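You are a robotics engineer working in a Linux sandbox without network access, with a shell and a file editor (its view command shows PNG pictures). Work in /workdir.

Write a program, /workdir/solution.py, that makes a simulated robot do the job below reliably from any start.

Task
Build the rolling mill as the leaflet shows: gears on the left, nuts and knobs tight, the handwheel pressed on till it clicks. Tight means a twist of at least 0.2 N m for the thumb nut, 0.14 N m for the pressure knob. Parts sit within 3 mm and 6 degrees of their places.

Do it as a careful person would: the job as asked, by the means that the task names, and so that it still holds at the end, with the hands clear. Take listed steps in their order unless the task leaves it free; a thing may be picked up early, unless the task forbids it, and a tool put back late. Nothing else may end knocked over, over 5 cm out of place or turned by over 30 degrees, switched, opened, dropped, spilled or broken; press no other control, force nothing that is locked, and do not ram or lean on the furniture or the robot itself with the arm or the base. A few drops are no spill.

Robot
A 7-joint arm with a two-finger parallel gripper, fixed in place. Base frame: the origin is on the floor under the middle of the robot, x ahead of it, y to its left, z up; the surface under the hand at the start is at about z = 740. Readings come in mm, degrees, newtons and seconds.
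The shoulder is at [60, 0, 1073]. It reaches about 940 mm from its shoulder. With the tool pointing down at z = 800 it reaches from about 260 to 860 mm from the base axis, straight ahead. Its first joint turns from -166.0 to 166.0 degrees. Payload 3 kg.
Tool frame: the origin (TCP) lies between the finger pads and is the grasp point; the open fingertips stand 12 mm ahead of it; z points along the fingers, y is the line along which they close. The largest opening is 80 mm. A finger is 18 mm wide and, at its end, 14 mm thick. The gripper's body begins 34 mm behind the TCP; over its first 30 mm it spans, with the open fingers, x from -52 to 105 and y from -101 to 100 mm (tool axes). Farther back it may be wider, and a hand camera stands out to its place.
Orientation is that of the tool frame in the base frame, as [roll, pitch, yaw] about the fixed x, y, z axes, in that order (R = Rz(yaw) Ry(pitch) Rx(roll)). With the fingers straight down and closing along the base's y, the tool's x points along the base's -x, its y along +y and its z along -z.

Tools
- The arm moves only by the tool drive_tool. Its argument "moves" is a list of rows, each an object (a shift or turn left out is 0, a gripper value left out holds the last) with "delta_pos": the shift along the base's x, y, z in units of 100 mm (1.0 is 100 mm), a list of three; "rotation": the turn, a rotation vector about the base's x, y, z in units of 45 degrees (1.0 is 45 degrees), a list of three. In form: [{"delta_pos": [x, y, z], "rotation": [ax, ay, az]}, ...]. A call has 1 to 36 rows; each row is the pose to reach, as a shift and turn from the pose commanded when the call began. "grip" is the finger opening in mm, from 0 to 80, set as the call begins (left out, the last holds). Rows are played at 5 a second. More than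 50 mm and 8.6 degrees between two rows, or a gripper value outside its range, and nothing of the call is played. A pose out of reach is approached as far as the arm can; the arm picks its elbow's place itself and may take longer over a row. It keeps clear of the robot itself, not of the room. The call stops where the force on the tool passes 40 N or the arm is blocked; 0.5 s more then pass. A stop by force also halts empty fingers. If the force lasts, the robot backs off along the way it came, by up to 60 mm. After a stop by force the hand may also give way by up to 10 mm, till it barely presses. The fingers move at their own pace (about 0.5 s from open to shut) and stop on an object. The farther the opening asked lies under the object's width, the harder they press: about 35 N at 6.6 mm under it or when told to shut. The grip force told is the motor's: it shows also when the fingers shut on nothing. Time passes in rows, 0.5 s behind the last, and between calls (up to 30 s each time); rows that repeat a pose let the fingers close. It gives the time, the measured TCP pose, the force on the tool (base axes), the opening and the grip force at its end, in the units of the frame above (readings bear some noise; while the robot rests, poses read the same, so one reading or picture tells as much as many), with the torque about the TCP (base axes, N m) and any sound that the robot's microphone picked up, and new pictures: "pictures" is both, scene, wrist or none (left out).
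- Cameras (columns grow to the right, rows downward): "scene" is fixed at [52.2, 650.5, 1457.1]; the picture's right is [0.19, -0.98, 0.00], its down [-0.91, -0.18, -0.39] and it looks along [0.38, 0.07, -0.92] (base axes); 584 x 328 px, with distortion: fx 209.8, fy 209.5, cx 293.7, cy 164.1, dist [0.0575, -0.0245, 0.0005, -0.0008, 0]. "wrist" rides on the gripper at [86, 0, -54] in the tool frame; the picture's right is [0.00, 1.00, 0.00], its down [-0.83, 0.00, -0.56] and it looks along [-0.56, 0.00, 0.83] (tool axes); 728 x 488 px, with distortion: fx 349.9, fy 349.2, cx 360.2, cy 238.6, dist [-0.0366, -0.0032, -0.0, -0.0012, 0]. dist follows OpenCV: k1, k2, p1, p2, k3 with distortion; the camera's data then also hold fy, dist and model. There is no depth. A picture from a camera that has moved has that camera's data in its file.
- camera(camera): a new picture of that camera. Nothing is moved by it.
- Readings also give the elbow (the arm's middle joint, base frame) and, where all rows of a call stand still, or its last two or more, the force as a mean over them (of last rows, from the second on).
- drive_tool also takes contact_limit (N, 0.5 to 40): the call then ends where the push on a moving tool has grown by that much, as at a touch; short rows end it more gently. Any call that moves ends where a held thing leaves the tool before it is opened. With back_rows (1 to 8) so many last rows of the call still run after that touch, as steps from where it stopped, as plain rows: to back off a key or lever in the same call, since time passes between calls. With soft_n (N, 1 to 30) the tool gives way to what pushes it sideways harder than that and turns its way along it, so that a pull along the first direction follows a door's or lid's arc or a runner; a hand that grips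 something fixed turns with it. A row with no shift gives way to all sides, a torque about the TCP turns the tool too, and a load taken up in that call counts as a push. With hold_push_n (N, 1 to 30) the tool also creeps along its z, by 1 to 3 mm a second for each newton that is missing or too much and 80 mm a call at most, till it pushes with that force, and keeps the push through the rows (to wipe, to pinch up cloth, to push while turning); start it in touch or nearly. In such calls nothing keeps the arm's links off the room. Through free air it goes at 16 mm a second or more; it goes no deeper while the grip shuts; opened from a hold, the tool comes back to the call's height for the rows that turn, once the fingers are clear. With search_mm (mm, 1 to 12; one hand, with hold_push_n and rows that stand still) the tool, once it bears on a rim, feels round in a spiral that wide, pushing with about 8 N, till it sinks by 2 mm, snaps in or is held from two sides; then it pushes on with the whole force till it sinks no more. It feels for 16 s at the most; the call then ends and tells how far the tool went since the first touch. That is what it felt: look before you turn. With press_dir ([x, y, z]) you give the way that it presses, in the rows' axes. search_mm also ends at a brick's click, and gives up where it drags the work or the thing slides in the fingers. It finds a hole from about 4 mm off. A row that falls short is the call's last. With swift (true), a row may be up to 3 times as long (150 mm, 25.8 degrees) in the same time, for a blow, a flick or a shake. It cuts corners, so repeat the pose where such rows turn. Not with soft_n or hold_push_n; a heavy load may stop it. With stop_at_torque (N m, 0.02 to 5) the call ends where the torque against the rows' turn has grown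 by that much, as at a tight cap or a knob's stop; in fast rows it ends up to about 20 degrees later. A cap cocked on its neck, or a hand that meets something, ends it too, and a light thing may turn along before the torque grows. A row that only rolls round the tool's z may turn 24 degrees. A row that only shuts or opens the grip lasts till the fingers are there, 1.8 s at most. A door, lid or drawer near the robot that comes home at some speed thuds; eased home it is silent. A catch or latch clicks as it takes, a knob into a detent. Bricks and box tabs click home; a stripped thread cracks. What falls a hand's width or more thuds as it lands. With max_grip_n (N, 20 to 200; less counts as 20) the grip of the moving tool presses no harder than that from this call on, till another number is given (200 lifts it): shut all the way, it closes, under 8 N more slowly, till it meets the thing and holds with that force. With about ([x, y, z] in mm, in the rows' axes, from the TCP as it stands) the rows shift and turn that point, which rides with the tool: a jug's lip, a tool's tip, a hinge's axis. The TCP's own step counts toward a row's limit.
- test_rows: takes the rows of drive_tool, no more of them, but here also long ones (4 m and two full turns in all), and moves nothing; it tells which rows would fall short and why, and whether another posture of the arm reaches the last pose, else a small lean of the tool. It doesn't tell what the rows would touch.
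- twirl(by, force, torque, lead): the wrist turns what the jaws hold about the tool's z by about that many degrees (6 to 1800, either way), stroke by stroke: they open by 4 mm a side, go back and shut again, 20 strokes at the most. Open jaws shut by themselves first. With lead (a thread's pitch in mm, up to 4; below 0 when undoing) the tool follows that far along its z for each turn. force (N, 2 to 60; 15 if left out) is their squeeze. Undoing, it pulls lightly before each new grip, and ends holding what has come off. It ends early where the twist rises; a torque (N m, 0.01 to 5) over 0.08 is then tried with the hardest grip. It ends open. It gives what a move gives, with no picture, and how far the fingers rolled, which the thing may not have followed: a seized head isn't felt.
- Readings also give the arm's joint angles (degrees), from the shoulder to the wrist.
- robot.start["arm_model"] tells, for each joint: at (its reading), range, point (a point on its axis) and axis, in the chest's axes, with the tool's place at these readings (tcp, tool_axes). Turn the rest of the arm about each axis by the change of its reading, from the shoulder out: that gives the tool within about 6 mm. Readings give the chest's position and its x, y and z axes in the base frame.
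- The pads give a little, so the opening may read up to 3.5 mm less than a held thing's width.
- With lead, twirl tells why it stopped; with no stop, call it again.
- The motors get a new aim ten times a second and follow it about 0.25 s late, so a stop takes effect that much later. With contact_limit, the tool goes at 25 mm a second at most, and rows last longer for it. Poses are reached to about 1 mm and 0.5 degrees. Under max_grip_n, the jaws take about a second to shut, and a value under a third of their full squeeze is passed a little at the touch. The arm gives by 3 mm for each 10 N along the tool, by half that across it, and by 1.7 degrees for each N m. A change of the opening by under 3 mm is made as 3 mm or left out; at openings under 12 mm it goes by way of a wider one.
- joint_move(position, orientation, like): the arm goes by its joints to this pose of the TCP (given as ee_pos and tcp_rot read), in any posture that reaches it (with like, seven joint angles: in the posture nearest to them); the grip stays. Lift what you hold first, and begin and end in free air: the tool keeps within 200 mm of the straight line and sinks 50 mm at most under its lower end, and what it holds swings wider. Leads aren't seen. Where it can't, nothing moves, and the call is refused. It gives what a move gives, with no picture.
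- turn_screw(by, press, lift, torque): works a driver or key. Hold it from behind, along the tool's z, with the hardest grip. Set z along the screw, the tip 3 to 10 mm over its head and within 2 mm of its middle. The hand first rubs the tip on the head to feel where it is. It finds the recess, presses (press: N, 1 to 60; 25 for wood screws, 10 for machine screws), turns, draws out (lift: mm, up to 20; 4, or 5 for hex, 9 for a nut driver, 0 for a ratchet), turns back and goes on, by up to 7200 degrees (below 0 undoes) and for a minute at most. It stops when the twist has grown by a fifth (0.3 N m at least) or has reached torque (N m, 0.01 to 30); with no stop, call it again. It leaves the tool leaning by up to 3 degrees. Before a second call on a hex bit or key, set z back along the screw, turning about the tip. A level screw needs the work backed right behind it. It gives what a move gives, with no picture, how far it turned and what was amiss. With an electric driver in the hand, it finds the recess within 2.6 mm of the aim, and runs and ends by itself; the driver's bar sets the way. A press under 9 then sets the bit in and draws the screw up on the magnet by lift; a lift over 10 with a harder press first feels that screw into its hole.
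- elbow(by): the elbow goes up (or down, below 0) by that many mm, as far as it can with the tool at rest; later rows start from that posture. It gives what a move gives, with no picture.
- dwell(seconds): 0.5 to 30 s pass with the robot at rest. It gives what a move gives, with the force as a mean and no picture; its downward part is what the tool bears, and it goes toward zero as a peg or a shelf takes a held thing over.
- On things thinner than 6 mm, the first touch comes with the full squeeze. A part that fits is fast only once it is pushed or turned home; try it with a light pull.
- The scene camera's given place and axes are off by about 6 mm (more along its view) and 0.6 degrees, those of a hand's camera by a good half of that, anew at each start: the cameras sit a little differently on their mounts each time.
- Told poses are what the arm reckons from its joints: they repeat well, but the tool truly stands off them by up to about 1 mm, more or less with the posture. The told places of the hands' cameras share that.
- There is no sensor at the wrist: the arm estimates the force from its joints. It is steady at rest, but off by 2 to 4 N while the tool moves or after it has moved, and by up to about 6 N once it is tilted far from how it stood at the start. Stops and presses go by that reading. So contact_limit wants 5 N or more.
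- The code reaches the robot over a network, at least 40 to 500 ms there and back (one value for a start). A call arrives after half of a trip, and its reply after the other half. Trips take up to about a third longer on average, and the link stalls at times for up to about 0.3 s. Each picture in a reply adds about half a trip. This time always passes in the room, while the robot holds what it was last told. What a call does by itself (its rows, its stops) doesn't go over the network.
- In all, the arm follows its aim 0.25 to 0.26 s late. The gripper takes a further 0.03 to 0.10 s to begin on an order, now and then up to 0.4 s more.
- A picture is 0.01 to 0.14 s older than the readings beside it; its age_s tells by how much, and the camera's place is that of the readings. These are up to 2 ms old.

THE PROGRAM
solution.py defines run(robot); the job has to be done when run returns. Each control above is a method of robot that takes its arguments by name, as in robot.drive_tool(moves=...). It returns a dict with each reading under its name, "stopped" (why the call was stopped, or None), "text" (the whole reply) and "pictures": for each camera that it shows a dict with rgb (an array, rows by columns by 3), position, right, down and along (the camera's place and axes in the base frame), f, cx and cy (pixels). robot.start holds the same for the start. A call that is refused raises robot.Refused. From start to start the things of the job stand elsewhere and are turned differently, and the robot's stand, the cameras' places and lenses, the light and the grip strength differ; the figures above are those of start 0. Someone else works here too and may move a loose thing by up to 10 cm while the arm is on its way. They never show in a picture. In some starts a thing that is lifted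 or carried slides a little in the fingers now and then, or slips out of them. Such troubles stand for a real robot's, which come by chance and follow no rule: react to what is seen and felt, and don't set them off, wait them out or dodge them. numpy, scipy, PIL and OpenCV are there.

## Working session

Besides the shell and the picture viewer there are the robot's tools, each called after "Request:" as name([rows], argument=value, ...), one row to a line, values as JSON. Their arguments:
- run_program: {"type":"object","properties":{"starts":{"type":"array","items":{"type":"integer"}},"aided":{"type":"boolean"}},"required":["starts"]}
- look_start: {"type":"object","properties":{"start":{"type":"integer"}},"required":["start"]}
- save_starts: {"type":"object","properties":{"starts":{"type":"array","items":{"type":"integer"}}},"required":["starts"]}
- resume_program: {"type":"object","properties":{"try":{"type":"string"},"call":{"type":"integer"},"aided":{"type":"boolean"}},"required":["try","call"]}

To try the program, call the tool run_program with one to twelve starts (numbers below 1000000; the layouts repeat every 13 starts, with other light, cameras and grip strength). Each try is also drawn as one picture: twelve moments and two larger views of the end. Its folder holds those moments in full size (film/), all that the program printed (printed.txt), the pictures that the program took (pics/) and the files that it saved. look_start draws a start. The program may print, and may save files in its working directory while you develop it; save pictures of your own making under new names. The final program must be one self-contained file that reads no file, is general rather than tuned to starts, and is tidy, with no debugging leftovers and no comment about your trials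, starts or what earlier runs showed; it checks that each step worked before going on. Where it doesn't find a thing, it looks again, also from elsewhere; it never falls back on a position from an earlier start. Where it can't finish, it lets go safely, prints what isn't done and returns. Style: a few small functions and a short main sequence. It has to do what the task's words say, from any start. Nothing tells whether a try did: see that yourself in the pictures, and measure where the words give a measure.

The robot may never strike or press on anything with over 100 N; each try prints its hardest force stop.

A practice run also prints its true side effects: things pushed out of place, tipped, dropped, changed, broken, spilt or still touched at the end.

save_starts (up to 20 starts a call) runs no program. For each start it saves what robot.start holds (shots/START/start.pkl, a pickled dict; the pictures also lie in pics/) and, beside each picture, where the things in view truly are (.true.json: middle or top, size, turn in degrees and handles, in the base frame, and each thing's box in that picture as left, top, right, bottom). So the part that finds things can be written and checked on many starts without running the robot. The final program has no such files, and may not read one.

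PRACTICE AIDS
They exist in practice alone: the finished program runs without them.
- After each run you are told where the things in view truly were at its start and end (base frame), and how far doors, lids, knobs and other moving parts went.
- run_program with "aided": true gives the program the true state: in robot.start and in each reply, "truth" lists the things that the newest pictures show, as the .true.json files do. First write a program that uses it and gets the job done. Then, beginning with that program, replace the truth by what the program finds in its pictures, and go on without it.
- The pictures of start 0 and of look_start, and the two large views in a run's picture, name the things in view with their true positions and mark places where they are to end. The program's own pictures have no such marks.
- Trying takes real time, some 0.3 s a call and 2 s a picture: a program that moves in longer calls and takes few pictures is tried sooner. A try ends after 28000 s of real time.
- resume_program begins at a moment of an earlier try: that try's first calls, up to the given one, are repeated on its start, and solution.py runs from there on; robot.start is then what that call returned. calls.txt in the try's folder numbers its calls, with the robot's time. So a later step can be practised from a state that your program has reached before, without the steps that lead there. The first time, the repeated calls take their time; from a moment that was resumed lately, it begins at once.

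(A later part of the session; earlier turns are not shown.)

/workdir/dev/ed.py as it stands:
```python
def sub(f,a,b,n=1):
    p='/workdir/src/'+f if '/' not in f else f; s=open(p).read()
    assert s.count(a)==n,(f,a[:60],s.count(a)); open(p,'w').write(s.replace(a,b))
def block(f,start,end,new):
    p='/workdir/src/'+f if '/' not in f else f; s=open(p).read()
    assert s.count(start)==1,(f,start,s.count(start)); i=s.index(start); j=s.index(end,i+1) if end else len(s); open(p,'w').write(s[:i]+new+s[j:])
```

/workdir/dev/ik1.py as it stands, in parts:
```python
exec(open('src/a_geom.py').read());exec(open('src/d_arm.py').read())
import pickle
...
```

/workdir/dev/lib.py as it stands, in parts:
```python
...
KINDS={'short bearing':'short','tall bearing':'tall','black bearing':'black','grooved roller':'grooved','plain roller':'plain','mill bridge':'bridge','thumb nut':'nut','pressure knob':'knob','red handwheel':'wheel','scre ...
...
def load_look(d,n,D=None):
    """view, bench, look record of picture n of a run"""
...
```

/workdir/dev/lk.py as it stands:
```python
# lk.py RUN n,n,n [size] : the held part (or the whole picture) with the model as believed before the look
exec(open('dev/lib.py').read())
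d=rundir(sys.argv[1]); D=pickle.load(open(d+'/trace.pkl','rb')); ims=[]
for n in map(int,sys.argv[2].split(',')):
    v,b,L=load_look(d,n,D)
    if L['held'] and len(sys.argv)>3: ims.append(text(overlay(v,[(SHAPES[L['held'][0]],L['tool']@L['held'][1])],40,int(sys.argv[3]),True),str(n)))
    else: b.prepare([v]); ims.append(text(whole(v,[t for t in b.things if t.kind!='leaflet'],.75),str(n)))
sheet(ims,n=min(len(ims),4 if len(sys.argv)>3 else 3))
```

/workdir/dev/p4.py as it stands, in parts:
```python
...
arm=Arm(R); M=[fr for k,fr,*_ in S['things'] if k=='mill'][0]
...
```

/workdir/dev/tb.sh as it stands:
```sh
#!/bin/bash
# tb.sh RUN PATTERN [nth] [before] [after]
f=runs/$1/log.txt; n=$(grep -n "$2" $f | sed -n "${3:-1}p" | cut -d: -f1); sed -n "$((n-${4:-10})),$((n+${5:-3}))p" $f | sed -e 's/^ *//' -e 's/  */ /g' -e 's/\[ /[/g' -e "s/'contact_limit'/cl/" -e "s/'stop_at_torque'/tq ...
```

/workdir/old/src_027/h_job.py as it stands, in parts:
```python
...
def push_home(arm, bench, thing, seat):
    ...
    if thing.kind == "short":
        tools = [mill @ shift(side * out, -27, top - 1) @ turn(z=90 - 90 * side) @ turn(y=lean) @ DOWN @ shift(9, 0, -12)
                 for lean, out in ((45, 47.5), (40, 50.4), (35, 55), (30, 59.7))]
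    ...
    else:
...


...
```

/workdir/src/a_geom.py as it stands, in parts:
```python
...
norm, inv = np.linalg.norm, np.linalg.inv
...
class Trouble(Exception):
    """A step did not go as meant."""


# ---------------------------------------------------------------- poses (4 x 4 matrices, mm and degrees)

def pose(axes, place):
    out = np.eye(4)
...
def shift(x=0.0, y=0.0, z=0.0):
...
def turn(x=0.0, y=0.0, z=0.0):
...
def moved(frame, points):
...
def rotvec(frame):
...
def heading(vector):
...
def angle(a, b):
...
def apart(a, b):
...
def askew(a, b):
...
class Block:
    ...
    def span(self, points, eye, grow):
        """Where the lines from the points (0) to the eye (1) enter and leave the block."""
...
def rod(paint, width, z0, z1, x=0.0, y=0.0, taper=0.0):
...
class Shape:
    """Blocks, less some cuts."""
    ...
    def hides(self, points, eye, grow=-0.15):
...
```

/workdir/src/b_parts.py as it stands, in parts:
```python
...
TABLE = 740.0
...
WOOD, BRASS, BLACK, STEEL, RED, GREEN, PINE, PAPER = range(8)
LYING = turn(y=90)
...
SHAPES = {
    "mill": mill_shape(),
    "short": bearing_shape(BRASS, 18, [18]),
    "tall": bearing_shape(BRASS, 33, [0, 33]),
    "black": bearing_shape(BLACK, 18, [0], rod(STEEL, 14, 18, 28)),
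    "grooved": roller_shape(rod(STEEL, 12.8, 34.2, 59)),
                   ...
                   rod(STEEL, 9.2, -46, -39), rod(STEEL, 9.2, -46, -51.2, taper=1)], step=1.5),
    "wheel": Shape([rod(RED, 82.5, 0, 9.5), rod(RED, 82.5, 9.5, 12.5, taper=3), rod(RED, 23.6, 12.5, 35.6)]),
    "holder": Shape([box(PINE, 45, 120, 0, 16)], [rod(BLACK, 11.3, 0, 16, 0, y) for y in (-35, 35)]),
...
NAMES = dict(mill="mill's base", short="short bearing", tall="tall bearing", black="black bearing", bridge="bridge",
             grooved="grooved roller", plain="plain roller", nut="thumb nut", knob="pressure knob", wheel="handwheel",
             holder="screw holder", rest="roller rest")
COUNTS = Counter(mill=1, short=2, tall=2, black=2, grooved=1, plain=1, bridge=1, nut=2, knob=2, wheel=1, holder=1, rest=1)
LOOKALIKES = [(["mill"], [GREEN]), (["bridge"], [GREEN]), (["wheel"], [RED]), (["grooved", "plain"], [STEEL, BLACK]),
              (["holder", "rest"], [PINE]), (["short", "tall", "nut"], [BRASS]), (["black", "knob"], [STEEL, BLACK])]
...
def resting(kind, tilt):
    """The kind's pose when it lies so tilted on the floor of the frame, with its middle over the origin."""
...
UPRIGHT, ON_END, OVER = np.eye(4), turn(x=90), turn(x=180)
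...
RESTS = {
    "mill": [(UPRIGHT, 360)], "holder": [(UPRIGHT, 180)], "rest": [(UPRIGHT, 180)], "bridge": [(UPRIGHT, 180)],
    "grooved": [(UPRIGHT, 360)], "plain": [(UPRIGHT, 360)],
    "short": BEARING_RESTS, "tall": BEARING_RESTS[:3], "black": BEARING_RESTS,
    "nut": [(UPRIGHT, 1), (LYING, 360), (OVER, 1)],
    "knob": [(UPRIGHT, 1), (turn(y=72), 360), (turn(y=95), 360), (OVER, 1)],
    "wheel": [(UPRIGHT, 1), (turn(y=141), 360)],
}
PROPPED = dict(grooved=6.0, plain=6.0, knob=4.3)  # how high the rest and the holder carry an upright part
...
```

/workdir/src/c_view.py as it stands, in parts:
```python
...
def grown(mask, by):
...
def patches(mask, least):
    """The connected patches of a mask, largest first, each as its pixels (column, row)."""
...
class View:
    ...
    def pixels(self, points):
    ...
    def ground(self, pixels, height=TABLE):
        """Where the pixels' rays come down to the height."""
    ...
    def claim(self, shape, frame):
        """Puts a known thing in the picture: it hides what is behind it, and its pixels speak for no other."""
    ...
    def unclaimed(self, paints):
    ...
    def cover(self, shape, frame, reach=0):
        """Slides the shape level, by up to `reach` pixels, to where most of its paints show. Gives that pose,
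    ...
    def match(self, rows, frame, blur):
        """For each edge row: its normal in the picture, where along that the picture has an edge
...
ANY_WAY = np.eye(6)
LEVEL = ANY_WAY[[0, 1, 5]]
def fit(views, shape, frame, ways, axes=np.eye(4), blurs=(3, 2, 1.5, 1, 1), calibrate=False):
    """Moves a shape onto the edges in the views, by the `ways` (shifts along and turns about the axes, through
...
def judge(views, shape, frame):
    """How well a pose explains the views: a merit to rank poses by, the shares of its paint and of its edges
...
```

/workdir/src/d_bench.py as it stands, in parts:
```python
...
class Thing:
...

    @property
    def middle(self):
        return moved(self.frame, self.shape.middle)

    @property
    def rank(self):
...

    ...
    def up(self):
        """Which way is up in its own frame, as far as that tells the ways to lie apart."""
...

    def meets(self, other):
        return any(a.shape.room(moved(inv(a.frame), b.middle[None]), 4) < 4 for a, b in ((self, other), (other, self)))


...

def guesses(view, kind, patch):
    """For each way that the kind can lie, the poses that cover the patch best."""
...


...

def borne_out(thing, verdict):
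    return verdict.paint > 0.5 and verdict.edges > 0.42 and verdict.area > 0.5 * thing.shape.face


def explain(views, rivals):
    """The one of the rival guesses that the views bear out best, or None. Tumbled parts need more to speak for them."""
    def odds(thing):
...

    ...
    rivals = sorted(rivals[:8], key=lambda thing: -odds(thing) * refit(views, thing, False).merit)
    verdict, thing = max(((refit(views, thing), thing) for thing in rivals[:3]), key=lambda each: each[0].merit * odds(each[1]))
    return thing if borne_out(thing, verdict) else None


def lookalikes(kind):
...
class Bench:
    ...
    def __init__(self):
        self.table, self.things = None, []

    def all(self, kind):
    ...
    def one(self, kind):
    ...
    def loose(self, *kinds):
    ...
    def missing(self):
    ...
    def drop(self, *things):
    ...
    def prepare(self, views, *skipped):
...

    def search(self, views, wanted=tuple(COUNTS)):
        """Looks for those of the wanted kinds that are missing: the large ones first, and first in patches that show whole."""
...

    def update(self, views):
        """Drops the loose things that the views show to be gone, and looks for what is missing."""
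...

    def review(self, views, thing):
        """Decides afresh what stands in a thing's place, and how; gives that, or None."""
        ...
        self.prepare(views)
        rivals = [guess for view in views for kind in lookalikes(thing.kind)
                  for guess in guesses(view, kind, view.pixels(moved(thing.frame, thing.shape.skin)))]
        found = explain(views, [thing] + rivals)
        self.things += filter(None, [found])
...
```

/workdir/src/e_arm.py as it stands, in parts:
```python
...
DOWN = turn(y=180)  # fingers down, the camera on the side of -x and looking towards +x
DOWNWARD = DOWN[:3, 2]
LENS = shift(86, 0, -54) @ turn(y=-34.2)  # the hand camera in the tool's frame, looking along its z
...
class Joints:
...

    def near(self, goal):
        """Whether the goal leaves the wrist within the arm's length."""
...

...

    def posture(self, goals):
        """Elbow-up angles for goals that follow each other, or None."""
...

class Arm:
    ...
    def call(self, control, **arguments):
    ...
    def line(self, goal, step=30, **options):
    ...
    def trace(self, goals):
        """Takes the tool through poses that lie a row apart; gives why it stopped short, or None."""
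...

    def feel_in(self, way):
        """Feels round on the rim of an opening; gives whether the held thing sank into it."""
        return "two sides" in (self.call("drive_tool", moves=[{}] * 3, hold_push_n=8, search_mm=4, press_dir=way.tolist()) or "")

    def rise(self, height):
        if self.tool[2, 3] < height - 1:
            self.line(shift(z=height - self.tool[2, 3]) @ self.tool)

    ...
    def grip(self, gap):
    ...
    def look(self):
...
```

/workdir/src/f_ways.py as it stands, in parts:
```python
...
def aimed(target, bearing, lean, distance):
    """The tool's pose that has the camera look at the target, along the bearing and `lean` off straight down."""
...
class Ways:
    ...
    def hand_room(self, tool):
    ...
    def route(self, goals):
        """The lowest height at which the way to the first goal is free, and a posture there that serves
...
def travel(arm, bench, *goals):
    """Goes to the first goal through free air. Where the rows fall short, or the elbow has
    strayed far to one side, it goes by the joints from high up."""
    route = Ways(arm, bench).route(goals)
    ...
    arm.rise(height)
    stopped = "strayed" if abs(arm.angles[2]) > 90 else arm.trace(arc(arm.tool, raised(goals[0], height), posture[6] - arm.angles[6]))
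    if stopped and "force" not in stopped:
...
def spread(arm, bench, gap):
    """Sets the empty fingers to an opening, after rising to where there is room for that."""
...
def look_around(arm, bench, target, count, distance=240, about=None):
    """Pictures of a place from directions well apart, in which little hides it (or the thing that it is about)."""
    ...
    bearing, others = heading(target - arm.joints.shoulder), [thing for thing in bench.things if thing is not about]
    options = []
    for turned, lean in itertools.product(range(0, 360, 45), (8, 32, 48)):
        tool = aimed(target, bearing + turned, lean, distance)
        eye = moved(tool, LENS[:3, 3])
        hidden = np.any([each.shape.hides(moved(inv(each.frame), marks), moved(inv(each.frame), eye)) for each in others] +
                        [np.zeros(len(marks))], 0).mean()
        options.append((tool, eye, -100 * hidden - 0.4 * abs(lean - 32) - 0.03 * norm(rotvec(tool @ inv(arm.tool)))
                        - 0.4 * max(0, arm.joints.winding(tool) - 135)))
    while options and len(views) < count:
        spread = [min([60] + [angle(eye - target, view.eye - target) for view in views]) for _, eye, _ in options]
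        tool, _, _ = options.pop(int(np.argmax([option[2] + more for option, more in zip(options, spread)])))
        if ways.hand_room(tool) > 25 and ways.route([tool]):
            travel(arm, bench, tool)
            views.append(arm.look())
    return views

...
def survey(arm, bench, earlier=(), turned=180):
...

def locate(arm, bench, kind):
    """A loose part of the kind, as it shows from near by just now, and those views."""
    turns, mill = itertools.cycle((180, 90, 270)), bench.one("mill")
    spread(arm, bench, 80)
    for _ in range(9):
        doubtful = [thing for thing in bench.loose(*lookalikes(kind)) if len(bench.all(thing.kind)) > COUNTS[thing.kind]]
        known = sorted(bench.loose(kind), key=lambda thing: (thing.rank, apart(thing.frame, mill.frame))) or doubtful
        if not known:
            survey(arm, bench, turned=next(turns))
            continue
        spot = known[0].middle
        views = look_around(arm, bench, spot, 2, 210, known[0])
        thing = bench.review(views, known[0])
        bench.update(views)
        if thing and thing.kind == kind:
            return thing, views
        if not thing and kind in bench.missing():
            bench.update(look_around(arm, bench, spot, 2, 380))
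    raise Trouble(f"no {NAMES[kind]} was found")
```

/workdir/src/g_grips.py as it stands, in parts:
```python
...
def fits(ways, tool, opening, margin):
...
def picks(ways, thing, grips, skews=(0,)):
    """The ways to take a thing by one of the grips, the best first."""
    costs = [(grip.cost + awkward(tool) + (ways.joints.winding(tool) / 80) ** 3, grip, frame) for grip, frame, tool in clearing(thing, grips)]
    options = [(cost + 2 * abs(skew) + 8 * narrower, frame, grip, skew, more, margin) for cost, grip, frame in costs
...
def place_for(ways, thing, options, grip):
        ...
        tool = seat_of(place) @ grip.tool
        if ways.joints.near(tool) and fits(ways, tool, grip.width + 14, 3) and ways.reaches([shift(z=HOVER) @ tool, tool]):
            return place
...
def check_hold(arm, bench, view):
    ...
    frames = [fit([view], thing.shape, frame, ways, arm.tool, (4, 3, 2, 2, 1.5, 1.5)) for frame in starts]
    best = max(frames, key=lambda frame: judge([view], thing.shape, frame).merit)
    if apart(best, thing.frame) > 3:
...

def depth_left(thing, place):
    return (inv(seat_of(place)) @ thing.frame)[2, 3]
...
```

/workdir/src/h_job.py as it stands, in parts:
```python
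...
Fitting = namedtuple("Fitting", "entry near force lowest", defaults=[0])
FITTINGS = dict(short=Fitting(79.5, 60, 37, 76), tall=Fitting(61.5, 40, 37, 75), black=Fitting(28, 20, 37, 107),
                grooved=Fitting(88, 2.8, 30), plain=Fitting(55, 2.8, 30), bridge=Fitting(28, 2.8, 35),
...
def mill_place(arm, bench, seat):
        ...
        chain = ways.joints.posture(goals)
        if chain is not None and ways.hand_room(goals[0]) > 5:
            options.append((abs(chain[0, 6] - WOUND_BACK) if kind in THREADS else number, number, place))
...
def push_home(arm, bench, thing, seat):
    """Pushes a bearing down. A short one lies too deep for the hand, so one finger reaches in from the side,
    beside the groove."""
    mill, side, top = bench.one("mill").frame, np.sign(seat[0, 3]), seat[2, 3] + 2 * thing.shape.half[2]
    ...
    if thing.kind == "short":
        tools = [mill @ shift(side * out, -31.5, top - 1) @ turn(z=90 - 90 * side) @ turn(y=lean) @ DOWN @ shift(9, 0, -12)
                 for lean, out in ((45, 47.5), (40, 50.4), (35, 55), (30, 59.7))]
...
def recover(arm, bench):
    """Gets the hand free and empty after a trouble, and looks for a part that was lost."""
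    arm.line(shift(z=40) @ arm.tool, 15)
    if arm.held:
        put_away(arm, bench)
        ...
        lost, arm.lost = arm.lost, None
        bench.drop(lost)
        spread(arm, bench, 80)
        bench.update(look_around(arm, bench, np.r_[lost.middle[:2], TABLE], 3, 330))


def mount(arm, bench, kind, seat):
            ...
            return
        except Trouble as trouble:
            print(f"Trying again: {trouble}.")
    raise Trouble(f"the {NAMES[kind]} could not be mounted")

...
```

View /workdir/dev/a.png

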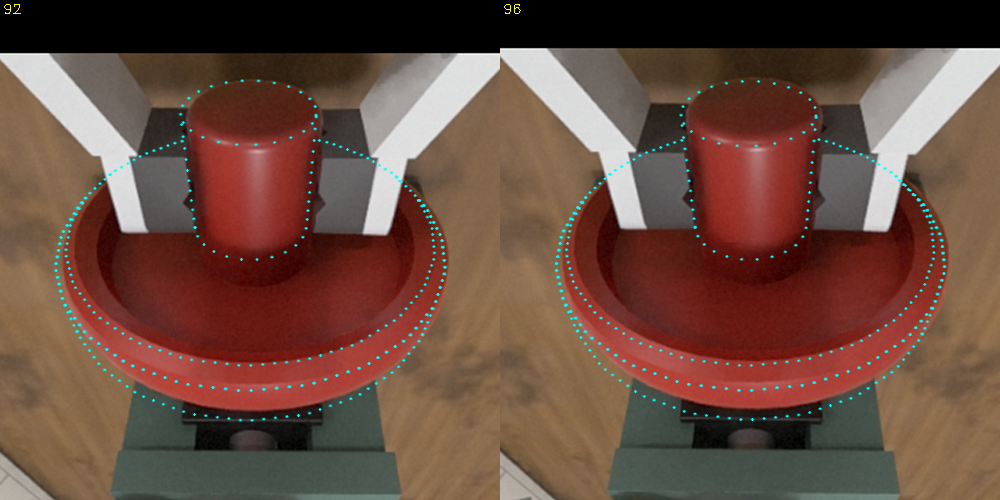

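```bash
cd /workdir; for a in "32 1" "33 1" "33 2" "34 1" "39 1" "39 2"; do set -- $a; echo "== $1"; W=210 dev/tb.sh 031_start$1 '! enter.*did not find' $2 8 0 | grep -v "^> check\|^! " | sed -e 's/; the commanded pose now lies.*//' -e 's/ q[-0-9,]* / /'; done
```

```text
== 32
< check_hold tcp in part [-0. -0.4 32.3] pivot 0.1 err[0.2 0. 0.1] tilt 0/0 p0.95 e0.27 mill refit [0.9 0.1] -0.0
. 263 547s d3 [-47.7 0.2 140.6] t0 F [0.9 1. -3.2] g 25.0 
. 264 548s d2 [-47.6 0.3 140.8] t0 F [1. 1. -3.2] g 25.0 
. 265 550s d6 {cl: 9.0} [-46.9 -0. 135.4] t0 F [1.8 -1.9 4. ] g 25.0 
. 266 551s d3 [-46.9 -0. 135.4] t0 F [1.9 -1.2 2.3] g 25.0 
. 267 568s d3 {srch: 4} [-46.5 1.2 129.9] t1 F [-4.8 -8.3 3.6] g 25.0 
. 268 570s d3 [-46.1 1.2 132.9] t1 F [-2.4 0.4 -19.3] g 25.0 
== 33
. 251 pic 46
< check_hold tcp in part [0. 0.9 25.6] pivot 0.3 err[0.5 -0.9 0.3] tilt 0/0 p0.94 e0.59 mill refit [0.2 -0.4] 0.0
. 252 568s d3 [-47.5 1.3 134. ] t1 F [-0.5 -0.5 -2.7] g 25.0 
. 253 570s d6 {cl: 9.0} [-48.2 1. 131. ] t1 F [0.1 0.3 -2.5] g 25.0 row 6: touch
. 254 572s d5 {cl: 8.8} [-48.1 1. 130.9] t1 F [-1.1 -2.1 0.3] g 25.0 row 4: touch
. 255 589s d3 {srch: 4} [-47.5 -0.9 122.3] t0 F [-0.3 3.2 4.8] g 25.0 
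. 256 591s d3 [-45.1 -1.9 134.4] t0 F [-0.7 0.9 -3.3] g 25.0 
== 33
< check_hold tcp in part [0. 0.2 25.5] pivot 0.1 err[-0.5 0.7 0. ] tilt 0/0 p0.97 e0.36 mill refit [0.1 -0.5] -0.0
. 283 642s d3 [-47.2 -0.3 133.3] t0 F [-1. 1.2 -2. ] g 25.0 
. 284 643s d2 [-48. 0.6 134.4] t0 F [0.8 0.3 -1.7] g 25.0 
. 285 645s d6 {cl: 9.0} [-48.1 0.2 128.9] t0 F [0.5 -0.9 0.2] g 25.0 row 6: touch
. 286 647s d4 {cl: 7.1} [-48.1 0.5 128.2] t0 F [0.9 -1.7 4.2] g 25.0 
. 287 664s d3 {srch: 4} [-48.2 0.2 122. ] t0 F [0.8 -8. 7. ] g 25.0 
. 288 666s d3 [-49.2 0.9 132. ] t0 F [-0.1 1.7 -2.8] g 25.0 
== 34
. 750 pic 86
< check_hold tcp in part [0.3 -0. -5.3] pivot 0.3 err[-0.6 0.9 2.6] tilt 0/0 p0.78 e0.22 mill refit [-0.3 0.4] -0.4
. 751 1439s d3 [-47.3 1. 166.9] t0 F [0. -0.2 -0.5] g 32.4 
. 752 1440s d2 [-47.6 -0.2 167.1] t1 F [0.6 -0.1 -0.2] g 32.4 
. 753 1441s d6 {cl: 9.0} [-47.6 0.2 167. ] t1 F [0.2 -0.8 0.6] g 32.4 row 4: touch
. 754 1458s d3 {srch: 4} [-47.9 2.1 163.9] t0 F [13. 4.7 -0.7] g 32.4 
. 755 1460s d3 [-45.4 -1.8 177.6] t0 F [1.1 -0.9 -1.1] g 32.4 
== 39
. 76 pic 25
< check_hold tcp in part [-0. -0.1 14.1] pivot 0.0 err[0.1 -0.3 1.7] tilt 0/0 p0.97 e0.30 mill refit [-0.2 -0.1] -0.0
. 77 166s d3 [47.2 0.2 122.6] t0 F [-0.4 1.3 0.4] g 24.9 
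. 78 168s d6 {cl: 9.0} [47. -0.3 119.6] t0 F [-1. 0.6 0.5] g 24.9 row 5: touch
. 79 169s d5 {cl: 8.9} [47.1 -0.5 119.4] t0 F [-0.7 0.9 0.7] g 24.9 row 4: touch
. 80 187s d3 {srch: 4} [48.3 -1. 115. ] t1 F [-5.2 19.4 3.2] g 24.9 
. 81 188s d3 [48.2 -2.6 117.6] t0 F [-5.1 22.8 -20.9] g 24.9 
== 39
. 274 pic 51
< check_hold tcp in part [-0. -0.4 26.4] pivot 0.1 err[0.1 0.6 -0.5] tilt 0/0 p0.98 e0.62 mill refit [0.4 0.1] 0.1
. 275 571s d3 [-47.5 -0.7 134.9] t0 F [-1.3 1.9 -2.1] g 25.1 
. 276 573s d6 {cl: 9.0} [-47.4 -0.1 128.7] t0 F [-1.6 0.2 5.4] g 25.1 
. 277 574s d3 [-47.4 -0.1 128.7] t0 F [-1.8 1.5 2.6] g 25.1 
. 278 591s d3 {srch: 4} [-46.2 0. 123.8] t1 F [-10.6 2.8 7.7] g 25.1 
. 279 592s d3 [-46.3 -0.1 123.9] t0 F [-8.7 15.4 -20.9] g 25.1 
```

```bash
cd /workdir; cat > dev/srch.py <<'E'
import re,sys,glob,collections
out=collections.defaultdict(list)
for f in sorted(glob.glob(f'runs/{sys.argv[1]}*/log.txt')):
    L=open(f).read().split('\n'); kind=None; prev=None
    for i,l in enumerate(L):
        m=re.search(r'> mount (\w+)',l)
        if m: kind=m[1]
        m=re.match(r' *\. \d+ (\d+)s \w+ (\{.*\})? *\[([^\]]*)\]',l)
        if m:
            p=[float(x) for x in m[3].split()]; t=int(m[1])
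            if 'search_mm' in l: out[kind].append(f"{prev[1][2]-p[2]:.1f}{'' if 'sank' in l else '!'}({((p[0]-prev[1][0])**2+(p[1]-prev[1][1])**2)**.5:.1f})")
            prev=(t,p)
for k,v in out.items(): print(k,' '.join(v))
E
python3 dev/srch.py 031; grep -h "< enter" runs/031*/log.txt | wc -l; grep -h -E "> mount|< insert|feel_top high" runs/031_start3[3-79]/log.txt | sed -e 's/cpu.*//' | awk '/mount/{k=$3} /insert/{gsub(/[\[\]]/," "); a[k]=a[k]" "$NF} /feel_top/{h[k]=h[k]" "$NF} END{for(k in a) print k,"left",a[k],"| high",h[k]}'
```

```text
short 3.3(1.2) 3.1(1.0) 1.6(1.0) 2.4(0.7) 1.3(1.2) 0.7(0.8) 1.0(1.3) 3.4(0.3) 3.4(0.9) 2.0(0.6) 2.6(0.1) 1.6(0.7) 5.2(0.3) 2.3(0.9) 4.4!(1.3) 0.6(1.2) 2.7(1.3)
tall 3.0(0.3) 5.5!(1.3) 4.0(2.0) 4.4(1.7) 8.6!(2.0) 6.2!(0.3) 4.3(1.2) 1.6(1.5) 3.5(1.4) 4.2(0.2) 4.4(1.8) 1.7(1.2) 3.1(0.1) 3.5(1.4) 3.8(1.4) 6.9(1.0) 3.4(0.9) 4.9!(1.2) 3.7(0.7)
black 5.1(1.6) 7.0(0.5) 1.9(1.0) 3.9(0.3) 1.6(1.2) 4.1(0.3) 5.1(1.0) 3.8(0.1) 2.8(0.7) 2.6(1.3) 4.0(1.2)
knob 3.5(1.7) 3.3(1.6) 3.1(1.7) 3.1!(1.9) 0.0(0.1) 0.0(0.1) 12.7(5.2) 0.0(0.1) 2.9(2.0) 0.0(0.1) 0.0(0.1) 0.0(0.1) 0.0(0.1) 0.0(0.1)
nut 6.4(1.8) 6.1(0.1)
105
wheel left  -3.2 -0.2 -1. 0.3 0.5 | high 
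nut left  6.9 7.2 6.9 7.1 7.7 7.7 7. 7.1 7. 7.1 7.1 6.7 | high  1.0 1.0 1.0 1.3 0.2 0.0 1.0 0.7 1.5 1.0 0.5 1.0
plain left  0.5 -0.5 -0.6 -0.3 -0.9 -0.2 | high 
tall left  16.4 4.7 16.8 -0.2 4. 4.7 16.2 4.6 16.4 4.4 15.5 4.4 | high  0.8 0.9 0.7 0.7 -0.5 0.7 0.8 -0.1 0.3 0.9 -0.1 0.2
grooved left  0.6 -1.1 -0.1 -1.4 -2.8 -0.3 | high 
short left  46.2 35.7 46.4 36.3 46.4 36.6 46.6 33.5 48.9 34. 46.7 35.9 | high  -3.3 -3.9 -3.7 -4.5 -3.6 -5.5 -3.7 -3.6 -3.2 20.7 19.8 18.2 18.4 18.2 -3.8 -3.5 -3.8
knob left  8.6 8.4 8.8 9.3 9.1 9.4 8.7 9.3 8.5 9. 7.6 7.9 | high  1.2 1.2 1.1 0.9 0.7 0.8 1.2 0.5 0.5 1.5 0.5 0.8
bridge left  -0.2 0.1 -0.5 -0.1 -0.3 -0.2 | high 
black left  13.1 15.6 15.2 15.9 14.3 15.6 15.3 4.6 15.6 14.8 14.1 15. | high  -0.1 -0.6 -0.1 -0.2 -0.6 -0.1 -0.9 -2.8 0.9 0.6 -0.5 -0.4
```

```bash
cd /workdir; dev/tb.sh 031_start39 'STEP 13' 1 0 75 | grep -v "review\|update" | cut -c1-130 | sed -n '7,64p' | grep -v " d2 "
```

```text
. 930 1806s d4 [200.5 -45.6 138.6] t2 F [-1.9 0.4 1. ] g 80.0 q-15,33,70,135,-49,42,-146 
. 931 pic 106
. 932 1811s d21 [194.7 -76.9 139.2] t1 F [-1.7 -0.2 -0.2] g 80.0 q4,12,52,142,-16,32,-26 
. 933 1814s d13 [191.4 -95.2 138.6] t2 F [-1.5 -0.4 1.4] g 80.0 q17,8,42,144,-6,32,51 
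. 934 pic 107
< locate wheel[206.2 -72.8 17.8] r0 err[-0.6 0.6 -0.2] tilt 0/0
> take w23.5 open 43.5 skew 0 cost 0
. 935 1817s d3 {'grip': 43.5} [191.6 -95.2 138.6] t2 F [-1.6 -0.4 1.4] g 43.9 q17,8,42,144,-6,32,51 
. 936 1820s d14 [206. -72.9 71.9] t0 F [-1.9 -0.1 0.6] g 43.9 q10,26,42,139,-39,27,-19 
. 937 pic 108
. 940 1825s d10 {cl: 9.0} [206.1 -72.4 26.7] t0 F [-2.6 0.2 1.7] g 43.9 q17,32,34,136,-47,23,-12 
. 941 1827s d3 {'grip': 0.0} [206.1 -72.6 26.6] t0 F [-2.2 0. 2.1] g 23.4 q17,32,33,136,-48,23,-12 
. 942 1828s d5 [206.1 -72.6 56.3] t0 F [-1.4 -0.3 -0.7] g 23.4 q13,28,38,138,-42,26,-16 
< take tcp in part [-0.4 0. 26.6] pivot 0.2 err[-0.5 0.6 29.5] tilt 0/0
> recover 
. 943 1830s d4 [206.5 -72.5 96.3] t0 F [-2.4 -0.5 -0.3] g 23.4 q7,21,46,140,-34,29,-22 
> set_down 
. 944 1832s d6 [199. -80. 46.9] t0 F [-0.9 0.4 0.7] g 23.4 q8,31,43,138,-51,27,-41 
. 945 1835s d12 {cl: 7.0} [199.5 -79.8 26.5] t0 F [-2.8 1.3 1.7] g 23.4 q12,34,39,136,-54,26,-38 row 12: touch; the commanded pose
. 947 1838s d3 {'grip': 37.4} [199.5 -79.9 26.4] t0 F [-2.9 1.1 0.8] g 37.4 q12,34,39,136,-54,26,-38 
. 948 1840s d4 [199.1 -80. 56.5] t0 F [-1.8 0.1 0.4] g 37.4 q7,30,44,139,-48,28,-42 
< set_down
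< recover
> locate wheel
. 949 1841s d3 {'grip': 80.0} [199.1 -80. 56.5] t0 F [-1.9 0.1 0.4] g 80.0 q7,30,44,139,-48,28,-42 
. 950 1843s d4 [227.4 -73.8 139. ] t2 F [-2.1 0. 0.2] g 80.0 q-13,18,65,142,-33,35,-70 
. 951 pic 109
. 952 1848s d20 [184.5 -103.3 138.3] t2 F [-1.3 -1.7 0.6] g 80.0 q11,7,48,146,-8,31,53 
. 953 pic 110
< locate wheel[199.3 -79.7 17.8] r0 err[-1.2 0. -0.2] tilt 0/0
> take w23.5 open 43.5 skew 0 cost 0
. 954 1850s d3 {'grip': 43.5} [184.6 -103.4 138.2] t2 F [-1.2 -1.6 0.6] g 43.9 q11,7,48,146,-8,31,53 
. 955 1854s d14 [199.5 -79.3 72.2] t0 F [-1.4 -0.8 0.8] g 43.9 q6,27,46,139,-43,29,-15 
. 956 pic 111
. 959 1859s d10 {cl: 9.0} [200.1 -78.9 27.4] t0 F [-1.3 -0.6 0.8] g 43.9 q12,34,38,137,-53,25,-8 
. 960 1860s d3 {'grip': 0.0} [200.2 -78.8 27.4] t0 F [-0.9 -0.8 0.9] g 23.2 q12,34,38,137,-53,25,-8 
. 961 1862s d5 [200. -79.1 57.3] t0 F [-2.4 0.1 -0.3] g 23.2 q8,29,44,139,-47,27,-12 
< take tcp in part [0.1 -0. 27.4] pivot 0.4 err[-0.5 0.6 29.7] tilt 0/0
> insert 
> enter 
. 963 1868s d21 [143. -14.3 86. ] t72 F [-4.8 -4.9 -1.7] g 23.2 q-19,72,64,126,17,31,28 
. 964 1870s d6 [127. 0.1 84.2] t90 F [-6.5 -6.1 -3.4] g 23.2 q-16,81,61,117,30,45,46 
. 966 pic 112
> check_hold 
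< check_hold tcp in part [0.1 -0. 27.4] pivot 0.4 err[-0.5 -0.2 -0.8] tilt 90/90 p0.99 e0.52 mill refit [-1.4 0.2] -0.4
. 967 1873s d3 [114.1 -0.5 76.8] t90 F [-5.1 -5.8 -3.3] g 23.2 q-15,82,61,116,29,44,46 
. 969 1876s d6 {cl: 9.0} [103.7 0.5 77.2] t90 F [-5.7 -5.7 -5.9] g 23.2 q-14,83,62,116,29,42,45 
< enter left [0.1 -0.6 11.3]
. 970 1878s d9 {cl: 33.0} [93. 0.6 76.9] t89 F [-2.2 -10.6 -6.2] g 23.2 q-13,83,62,116,30,41,45 snap 
. 971 1879s d3 {cl: 27.06} [93. 1.1 76.7] t90 F [1.1 -17.2 -4.6] g 23.2 q-13,83,62,116,30,41,45 
```

```bash
cd /workdir; export OMP_NUM_THREADS=1; cat > /tmp/e2.py <<'E'
exec(open('/workdir/dev/ed.py').read())
sub('b_parts.py','Shape([rod(RED, 82.5, 0, 9.5), rod(RED, 82.5, 9.5, 12.5, taper=3), rod(RED, 23.6, 12.5, 35.6)]),',
 'Shape([rod(RED, 82.5, 3, 9.5), *(rod(RED, 82.5, *span, taper=3) for span in ((3, 0), (9.5, 12.5))), rod(RED, 23.6, 12.5, 35.6)]),')
E
python3 /tmp/e2.py; cat > dev/ch.py <<'E'
exec(open('dev/lib.py').read())
import collections
res=collections.defaultdict(list)
for d in sorted(sum([glob.glob(f'runs/{r}*') for r in sys.argv[1:]],[])):
    D=pickle.load(open(d+'/trace.pkl','rb'))
    for L in D['looks']:
        if not L['held'] or not L['truth']: continue
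        v,b,_=load_look(d,L['n'],D); k,ih=L['held']; fr=L['tool']@ih
        th=min(b.all(k),key=lambda t:apart(t.frame,fr)); ts=[x for x in L['truth'] if KINDS.get(x['name'])==k]
        if not ts: continue
        c=np.array(min(ts,key=lambda x:norm(x['centre']-th.middle))['centre'])
        b.prepare([v],*b.things); ways=ANY_WAY[[2] if askew(L['tool'],DOWN)<20 else [0,2]]
        starts=[shift(*slide*way)@fr for slide in (0,4,8,12) for way in (DOWNWARD,L['tool'][:3,2])[:len(ways)]]
        frames=[fit([v],th.shape,f,ways,L['tool'],(4,3,2,2,1.5,1.5)) for f in starts]; ms=[judge([v],th.shape,f).merit for f in frames]
        near=max([m for m,f in zip(ms,frames) if apart(f,fr)<3]+[judge([v],th.shape,fr).merit]); far=max([(m,apart(f,fr),norm(moved(f,th.shape.middle)-c)) for m,f in zip(ms,frames) if apart(f,fr)>=3],default=(0,0,0))
        true=norm(c-th.middle)
        if true>3 or far[0]>0.97*near: print(d[5:],L['n'],k,f'true {true:.1f}',(c-th.middle).round(1),f'ratio {far[0]/near:.2f} far {far[1]:.1f} err {far[2]:.1f}')
        res[k].append(far[0]/near)
print({k:(len(v),round(float(np.median(v)),2)) for k,v in res.items()})
E
python3 dev/ch.py 031 027; python3 dev/lk.py 031_start37 92,96 400
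```

```text
027_start25 32 grooved true 1.4 [ 0.2 -1.1  0.8] ratio 1.18 far 7.3 err 8.2
027_start25 33 grooved true 9.4 [-0.5 -0.8  9.4] ratio 1.01 far 3.8 err 13.3
027_start25 38 grooved true 3.1 [-1.   0.   2.9] ratio 1.22 far 12.1 err 15.0
027_start25 39 grooved true 14.3 [-0.7 -0.2 14.3] ratio 0.96 far 3.1 err 17.4
027_start25 44 grooved true 2.5 [-0.5  0.3  2.5] ratio 1.19 far 11.5 err 14.0
027_start25 45 grooved true 14.1 [-0.5  0.1 14.1] ratio 0.93 far 3.2 err 17.3
027_start25 50 grooved true 2.3 [-0.8  0.   2.1] ratio 1.22 far 11.8 err 13.9
027_start25 51 grooved true 14.3 [-0.8 -0.  14.3] ratio 0.94 far 3.3 err 17.6
027_start25 56 grooved true 3.0 [-0.3 -0.3  3. ] ratio 1.28 far 12.0 err 15.0
027_start25 57 grooved true 14.7 [-0.8  0.2 14.7] ratio 0.94 far 3.2 err 18.0
027_start26 33 grooved true 1.8 [ 1.2 -1.4 -0. ] ratio 1.23 far 3.1 err 3.5
027_start27 31 grooved true 0.9 [ 0.7 -0.6  0.2] ratio 1.06 far 6.1 err 6.3
027_start27 32 grooved true 6.7 [ 1.  -1.   6.6] ratio 0.68 far 7.4 err 14.0
027_start27 50 grooved true 2.2 [ 1.2 -1.5  1.1] ratio 1.11 far 3.0 err 4.6
027_start27 54 grooved true 1.9 [ 0.9 -1.4  1. ] ratio 1.00 far 3.4 err 4.7
027_start27 56 grooved true 2.7 [ 1.1 -2.   1.5] ratio 1.06 far 3.2 err 5.2
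027_start27 62 grooved true 2.5 [ 1.7 -1.3  1.2] ratio 1.03 far 6.9 err 8.4
027_start28 72 plain true 0.5 [-0.1  0.4 -0.3] ratio 0.98 far 3.1 err 2.8
027_start28 98 knob true 6.6 [-0.2  0.4 -6.6] ratio 3.66 far 7.7 err 1.2
027_start29 39 grooved true 1.5 [ 1.4 -0.1  0.4] ratio 0.99 far 4.0 err 4.6
027_start31 32 grooved true 0.3 [-0.  -0.1 -0.3] ratio 1.38 far 4.1 err 3.8
027_start31 33 grooved true 4.9 [ 0.3 -0.6  4.9] ratio 0.75 far 3.9 err 8.8
031_start34 38 tall true 3.5 [-0.2 -0.4 -3.5] ratio 1.92 far 4.3 err 0.9
031_start34 87 knob true 3.7 [-0.8  0.1 -3.6] ratio 4.07 far 3.7 err 0.8
031_start35 80 knob true 4.0 [ 3.7 -1.5  0.6] ratio 0.43 far 3.0 err 5.1
031_start36 45 plain true 1.2 [ 0.2  1.2 -0. ] ratio 0.99 far 3.7 err 3.9
031_start36 56 black true 0.7 [0.1 0.6 0.3] ratio 1.10 far 11.6 err 11.9
031_start37 30 grooved true 1.1 [-0.6 -0.8  0.6] ratio 1.04 far 3.5 err 4.2
031_start37 60 bridge true 1.7 [-0.9  1.1  1. ] ratio 0.98 far 11.6 err 12.6
031_start37 92 wheel true 0.6 [-0.4 -0.2 -0.4] ratio 1.02 far 9.1 err 9.2
031_start37 96 wheel true 0.6 [-0.2 -0.6  0. ] ratio 1.06 far 9.3 err 9.9
031_start38 30 grooved true 1.0 [ 0.1 -1.   0.3] ratio 0.99 far 3.4 err 3.8
031_start39 95 knob true 3.5 [-0.5  0.8 -3.4] ratio 1.75 far 4.2 err 1.2
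031_start39 105 knob true 5.2 [ 0.6  0.4 -5.1] ratio 3.84 far 5.7 err 0.9
{'short': (31, 0.46), 'grooved': (50, 0.91), 'tall': (27, 0.64), 'plain': (9, 0.78), 'black': (20, 0.19), 'bridge': (9, 0.82), 'nut': (22, 0.41), 'knob': (69, 0.39), 'wheel': (7, 0.88)}
```

```bash
cd /workdir; export OMP_NUM_THREADS=1; cat > /tmp/e3.py <<'E'
exec(open('/workdir/dev/ed.py').read())
sub('a_geom.py','''    """A step did not go as meant."""
''','''    """A step did not go as meant."""


class Stuck(Exception):
    """Trying again will not help."""
''')
sub('b_parts.py','"wheel": [(UPRIGHT, 1), (turn(y=141), 360)]','"wheel": [(UPRIGHT, 1), (LYING, 360), (turn(y=141), 360)]')
# bench
sub('d_bench.py','''    def meets(self''','''    @property
    def perched(self):
        return moved(self.frame, self.shape.corners)[:, 2].min() > TABLE + 8

    def meets(self''')
block('d_bench.py','def guesses(','def borne_out(','''def crossing(views, view, patch, paints):
    """The point on the ray through a patch at which the other views show its paints, too."""
    points = np.vstack([view.ground(patch.mean(0), height) for height in TABLE + np.arange(0, 170, 2)])
    votes = sum(cv2.remap(cv2.blur(np.float32(other.unclaimed(paints)), (21, 21)), np.float32(other.pixels(points))[None], None,
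                          cv2.INTER_LINEAR)[0] for other in views if angle(other.eye - points[0], view.eye - points[0]) > 15)
    return np.average(points, 0, (votes + np.full(len(points), 1e-3)) ** 4)


def guesses(view, kind, patch, height=None):
    """For each way that the kind can lie, on the table or with its middle at a height, the poses that cover the patch best."""
    shape, reach = SHAPES[kind], int(np.ptp(patch, axis=0).max() / 3) + 4
    for tilt, period in RESTS[kind]:
        rest = shift(z=TABLE + PROPPED.get(kind, 0) * (tilt is UPRIGHT)) @ resting(kind, tilt)
        rest = shift(z=height - moved(rest, shape.middle)[2]) @ rest if height else rest
        spot = view.ground(patch.mean(0), moved(rest, shape.middle)[2])[0]
        tries = [view.cover(shape, shift(*spot[:2]) @ turn(z=yaw) @ rest, reach) for yaw in range(0, period, 15)]
        for frame, gain, area in sorted(tries, key=lambda each: -each[1])[:3]:
            if gain > 0.35 * area > 0:
                yield Thing(kind, frame, shape)


def refit(views, thing, freely=True):
    """Fits a thing level, and then freely if that makes a clear difference for the better; gives the verdict."""
    rough = (6, 5, 4) if thing.shape.half.max() > 50 or thing.perched else ()
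    ways = ANY_WAY[[0, 1, 2, 5]] if thing.perched and len(views) > 1 else LEVEL
    thing.frame = fit(views, thing.shape, thing.frame, ways, blurs=rough + (3, 2, 1.5, 1, 1))
    verdict = judge(views, thing.shape, thing.frame)
    if freely and len(views) > 1:
        frame = fit(views, thing.shape, thing.frame, ANY_WAY, blurs=rough + (3, 2, 1.5, 1, 1))
        better = judge(views, thing.shape, frame)
        differs = abs(frame - thing.frame)[2, 3] > 2.5 or askew(frame, thing.frame) > 6 or thing.perched
        if better.merit > 1.08 * abs(verdict.merit) and differs:
            thing.frame, verdict = frame, better
    return verdict


''')
sub('d_bench.py','''    verdict, thing = max(((refit(views, thing), thing) for thing in rivals[:3]), key=lambda each: each[0].merit * odds(each[1]))
''','''    twins = [Thing(kind, rivals[0].frame, SHAPES[kind]) for kind in lookalikes(rivals[0].kind) if kind != rivals[0].kind]
    verdict, thing = max(((refit(views, thing), thing) for thing in rivals[:3] + twins), key=lambda each: each[0].merit * odds(each[1]))
''')
block('d_bench.py','    def search(self','    def update(self','''    def identify(self, views, view, patch, kinds, paints):
        """What a patch shows, be it on the mill or on the table; or None."""
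        mill, heights = self.one("mill"), [None]
        if mill and self.fallen:
            point = crossing(views, view, patch, paints)
            if (abs(moved(inv(mill.frame), point)[:2]) < mill.shape.half[:2] + 15).all():
                heights.insert(0, point[2])
        found = (explain(views, [guess for kind in kinds for guess in guesses(view, kind, patch, height)]) for height in heights)
        return next((thing for thing in found if thing and not any(thing.meets(other) for other in self.things)), None)

    def search(self, views, wanted=tuple(COUNTS)):
        """Looks for those of the wanted kinds that are missing: the large ones first, and first in patches that show whole."""
        self.prepare(views)
        for (kinds, paints), whole, view in itertools.product(LOOKALIKES, (True, False), views):
            if not set(kinds) & set(wanted) & set(self.missing()):
                continue
            least = 0.25 * min(SHAPES[kind].face for kind in kinds) * (view.focal[0] / (view.eye[2] - TABLE)) ** 2
            border = grown(np.pad(~view.clear[1:-1, 1:-1], 1, constant_values=True), 3)
            for patch in patches(view.unclaimed(paints), least):
                thing = border[patch[:, 1], patch[:, 0]].any() != whole and self.identify(views, view, patch, kinds, paints)
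                if thing:
                    self.things.append(thing)
                    for each in views:
                        each.claim(thing.shape, thing.frame)

''')
sub('d_bench.py','self.table, self.things = None, []','self.table, self.things, self.fallen = None, [], False')
sub('d_bench.py','''        rivals = [guess for view in views for kind in lookalikes(thing.kind)
                  for guess in guesses(view, kind, view.pixels(moved(thing.frame, thing.shape.skin)))]
''','''        skin, height = moved(thing.frame, thing.shape.skin), thing.perched and thing.middle[2]
        rivals = [guess for view in views for kind in lookalikes(thing.kind) for guess in guesses(view, kind, view.pixels(skin), height)]
''')
# arm
block('e_arm.py','    def near(self','    def posture(','''    def span(self, goal):
        """How far the goal puts the wrist from the shoulder."""
        return norm(goal[:3, 3] - 207 * goal[:3, 2] - self.shoulder)

    def near(self, goal):
        return self.span(goal) < 805

    def strain(self, goal):
        """A cost for a goal that winds the last joint far from the middle of its range, or folds the arm tightly."""
        winding = (heading(goal[:3, 3] - self.shoulder) - heading(-goal[:3, 0]) - self.limits[6].mean() + 180) % 360 - 180
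        return abs(winding / 80) ** 3 + max(0, 350 - self.span(goal)) / 2

''')
block('e_arm.py','    def feel_in(','    def rise(','''    def feel_in(self, way):
        """Feels round on the rim of an opening; gives whether the held thing is in it."""
        start = self.tool
        stopped = self.call("drive_tool", moves=[{}] * 3, hold_push_n=8, search_mm=4, press_dir=way.tolist())
        return "two sides" in (stopped or "") or (self.tool - start)[:3, 3] @ way > 2

''')
# ways
sub('f_ways.py','''Where the rows fall short, or the elbow has
    strayed far to one side, it goes by the joints from high up."""''','''Where the rows fall short, it goes by the joints from high up."""''')
sub('f_ways.py','"strayed" if abs(arm.angles[2]) > 90 else arm.trace','arm.trace')
block('f_ways.py','    options = []\n    for turned, lean','    while options','''    options = []
    for turned, lean, farther in itertools.product(range(0, 360, 45), (8, 32, 48), (0, 90)):
        tool = aimed(target, bearing + turned, lean, distance + farther)
        eye = moved(tool, LENS[:3, 3])
        if arm.joints.near(tool) and ways.hand_room(tool) > 25:
            hidden = np.any([each.shape.hides(moved(inv(each.frame), marks), moved(inv(each.frame), eye)) for each in others] +
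                            [np.zeros(len(marks))], 0).mean()
            options.append((tool, eye, -100 * hidden - 0.4 * (abs(lean - 32) + farther) - 0.03 * norm(rotvec(tool @ inv(arm.tool)))
                            - arm.joints.strain(tool)))
''')
sub('f_ways.py','''        if ways.hand_room(tool) > 25 and ways.route([tool]):
            travel(arm, bench, tool)
            views.append(arm.look())
    return''','''        if ways.route([tool]):
            travel(arm, bench, tool)
            views.append(arm.look())
    return''')
block('f_ways.py','def locate(',None,'''def locate(arm, bench, kind):
    """A loose part of the kind, as it shows from near by just now, and those views."""
    turns, mill = [180, 90, 270], bench.one("mill")
    spread(arm, bench, 80)
    for _ in range(9):
        doubtful = [thing for thing in bench.loose(*lookalikes(kind)) if len(bench.all(thing.kind)) > COUNTS[thing.kind]]
        known = sorted(bench.loose(kind), key=lambda thing: (not thing.perched, thing.rank, apart(thing.frame, mill.frame))) or doubtful
        if not known and not turns:
            break
        if not known:
            survey(arm, bench, turned=turns.pop(0))
            if kind in bench.missing():
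                bench.update(look_around(arm, bench, mill.middle, 5, 270))
            continue
        spot = known[0].middle
        views = look_around(arm, bench, spot, 2 + known[0].perched, 210, known[0])
        thing = bench.review(views, known[0])
        bench.update(views)
        if thing and thing.kind == kind:
            return thing, views
        if not thing and kind in bench.missing():
            bench.update(look_around(arm, bench, spot, 2, 380))
    raise Stuck(f"no {NAMES[kind]} was found")
''')
# grips
sub('g_grips.py','(ways.joints.winding(tool) / 80) ** 3','ways.joints.strain(tool)')
sub('g_grips.py','''        if ways.joints.near(tool) and fits(ways, tool, grip.width + 14, 3) and ways''','''        if ways.joints.strain(tool) < 6 and fits(ways, tool, grip.width + 14, 3) and ways''')
block('g_grips.py','    best = max(frames','def depth_left','''    merits = [judge([view], thing.shape, frame).merit for frame in frames]
    unslid = max(1, *(merit for merit, frame in zip(merits, frames) if apart(frame, thing.frame) < 3),
                 judge([view], thing.shape, thing.frame).merit)
    if max(merits) > 1.5 * unslid:
        thing.frame = frames[np.argmax(merits)]
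        arm.in_hand = inv(arm.tool) @ thing.frame


''')
# job
sub('h_job.py','short=Fitting(79.5, 60, 37, 76), tall=Fitting(61.5, 40, 37, 75)','short=Fitting(79.5, 60, 35, 89), tall=Fitting(61.5, 40, 35, 89)')
sub('h_job.py','Fitting(28, 20, 37, 107)','Fitting(28, 20, 35, 107)')
sub('h_job.py','ways.hand_room(goals[0]) > 5','ways.hand_room(goals[0]) > 1')
sub('h_job.py','-31.5, top - 1','-27, top - 1')
sub('h_job.py','''A short one lies too deep for the hand, so one finger reaches in from the side,
    beside the groove."""''','''A short one lies too deep for the hand, so one finger reaches into its groove from
    the side, and leaves it sideways."""''')
sub('h_job.py','''    arm.line(shift(z=40) @ arm.tool, 15)
''','''    arm.rise(min(arm.tool[2, 3] + 40, TABLE + 250))
''')
sub('h_job.py','''        bench.drop(lost)
        spread(arm, bench, 80)
        bench.update(look_around(arm, bench, np.r_[lost.middle[:2], TABLE], 3, 330))
''','''        bench.drop(lost)
        bench.fallen = True
        spread(arm, bench, 80)
        bench.update(look_around(arm, bench, np.r_[lost.middle[:2], TABLE + 40], 4, 300))
''')
sub('h_job.py','raise Trouble(f"the {NAMES[kind]} could not be mounted")','raise Stuck(f"the {NAMES[kind]} could not be mounted")')
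sub('h_job.py','''    except Trouble as trouble:
        print(f"Stopped''','''    except (Trouble, Stuck) as trouble:
        print(f"Stopped''')
E
python3 /tmp/e3.py; dev/mk.sh dev/trace.py; grep -n winding src/*.py dev/p*.py | cut -c1-80; cat dev/p4.py; cat dev/fake.py
```

```text
src/e_arm.py:69:        winding = (heading(goal[:3, 3] - self.shoulder) - headin
src/e_arm.py:70:        return abs(winding / 80) ** 3 + max(0, 350 - self.span(g
# offline: flips for each kind and rank at a free spot
exec(open('dev/lib.py').read())
d=rundir('026_start28'); D=pickle.load(open(d+'/trace.pkl','rb')); S=D['snaps'][9]
class R: start=D['start']
arm=Arm(R); M=[fr for k,fr,*_ in S['things'] if k=='mill'][0]
for kind in sys.argv[1:]:
  for rank in range(1,len(RESTS[kind])):
   for yaw in (0,100):
    b=Bench(); b.table=Block(S['table'],S['table']+(0,0,2000),WOOD)
    b.things=[Thing(k,fr,SHAPES[k] if k!='leaflet' else leaflet_shape(2*h[0]),lo) for k,fr,lo,h in S['things'] if k!=kind]
    t=Thing(kind,M@shift(-60,-150)@turn(z=yaw)@resting(kind,RESTS[kind][rank][0]),SHAPES[kind]); b.things.append(t); t0=time.time()
    try:
        pick,place=plan_move(arm,b,t); e=Thing(kind,seat_of(place),t.shape)
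        print(kind,rank,yaw,'->',e.rank,'w',pick.grip.width,'lean',round(askew(approach(pick.frame,pick),DOWN)),round(askew(seat_of(place)@pick.grip.tool,DOWN)),'up',e.up,(inv(M)@e.frame)[:2,3],f'{time.time()-t0:.1f}s')
    except Trouble as e: print(kind,rank,yaw,e,f'{time.time()-t0:.1f}s')
# a kinematic stand-in for the robot, to catch slips of the pen offline
exec(open('dev/lib.py').read())
st=pickle.load(open('shots/0/start.pkl','rb')); J=Joints(st)
class R: start=st
a=Arm(R()); b=Bench(); t=time.time()
g=aimed(np.array([300,500,740.]),235,0,480); print(g, np.allclose((g@LENS)[:3,2],(0,0,-1)))
print(Ways(a,b).route([g]),time.time()-t)
for G in (g,turn(z=30)@turn(y=90)@DOWN,turn(10,20,30)):
    yaw=heading(G[:3,0]); level=turn(z=-yaw)@G
    tilts=[heading((level[1,1],-level[1,2])),heading((level[0,0],-level[2,0])),yaw]
    print(abs(Rotation.from_euler('xyz',tilts,degrees=True).as_matrix()-G[:3,:3]).max())
```

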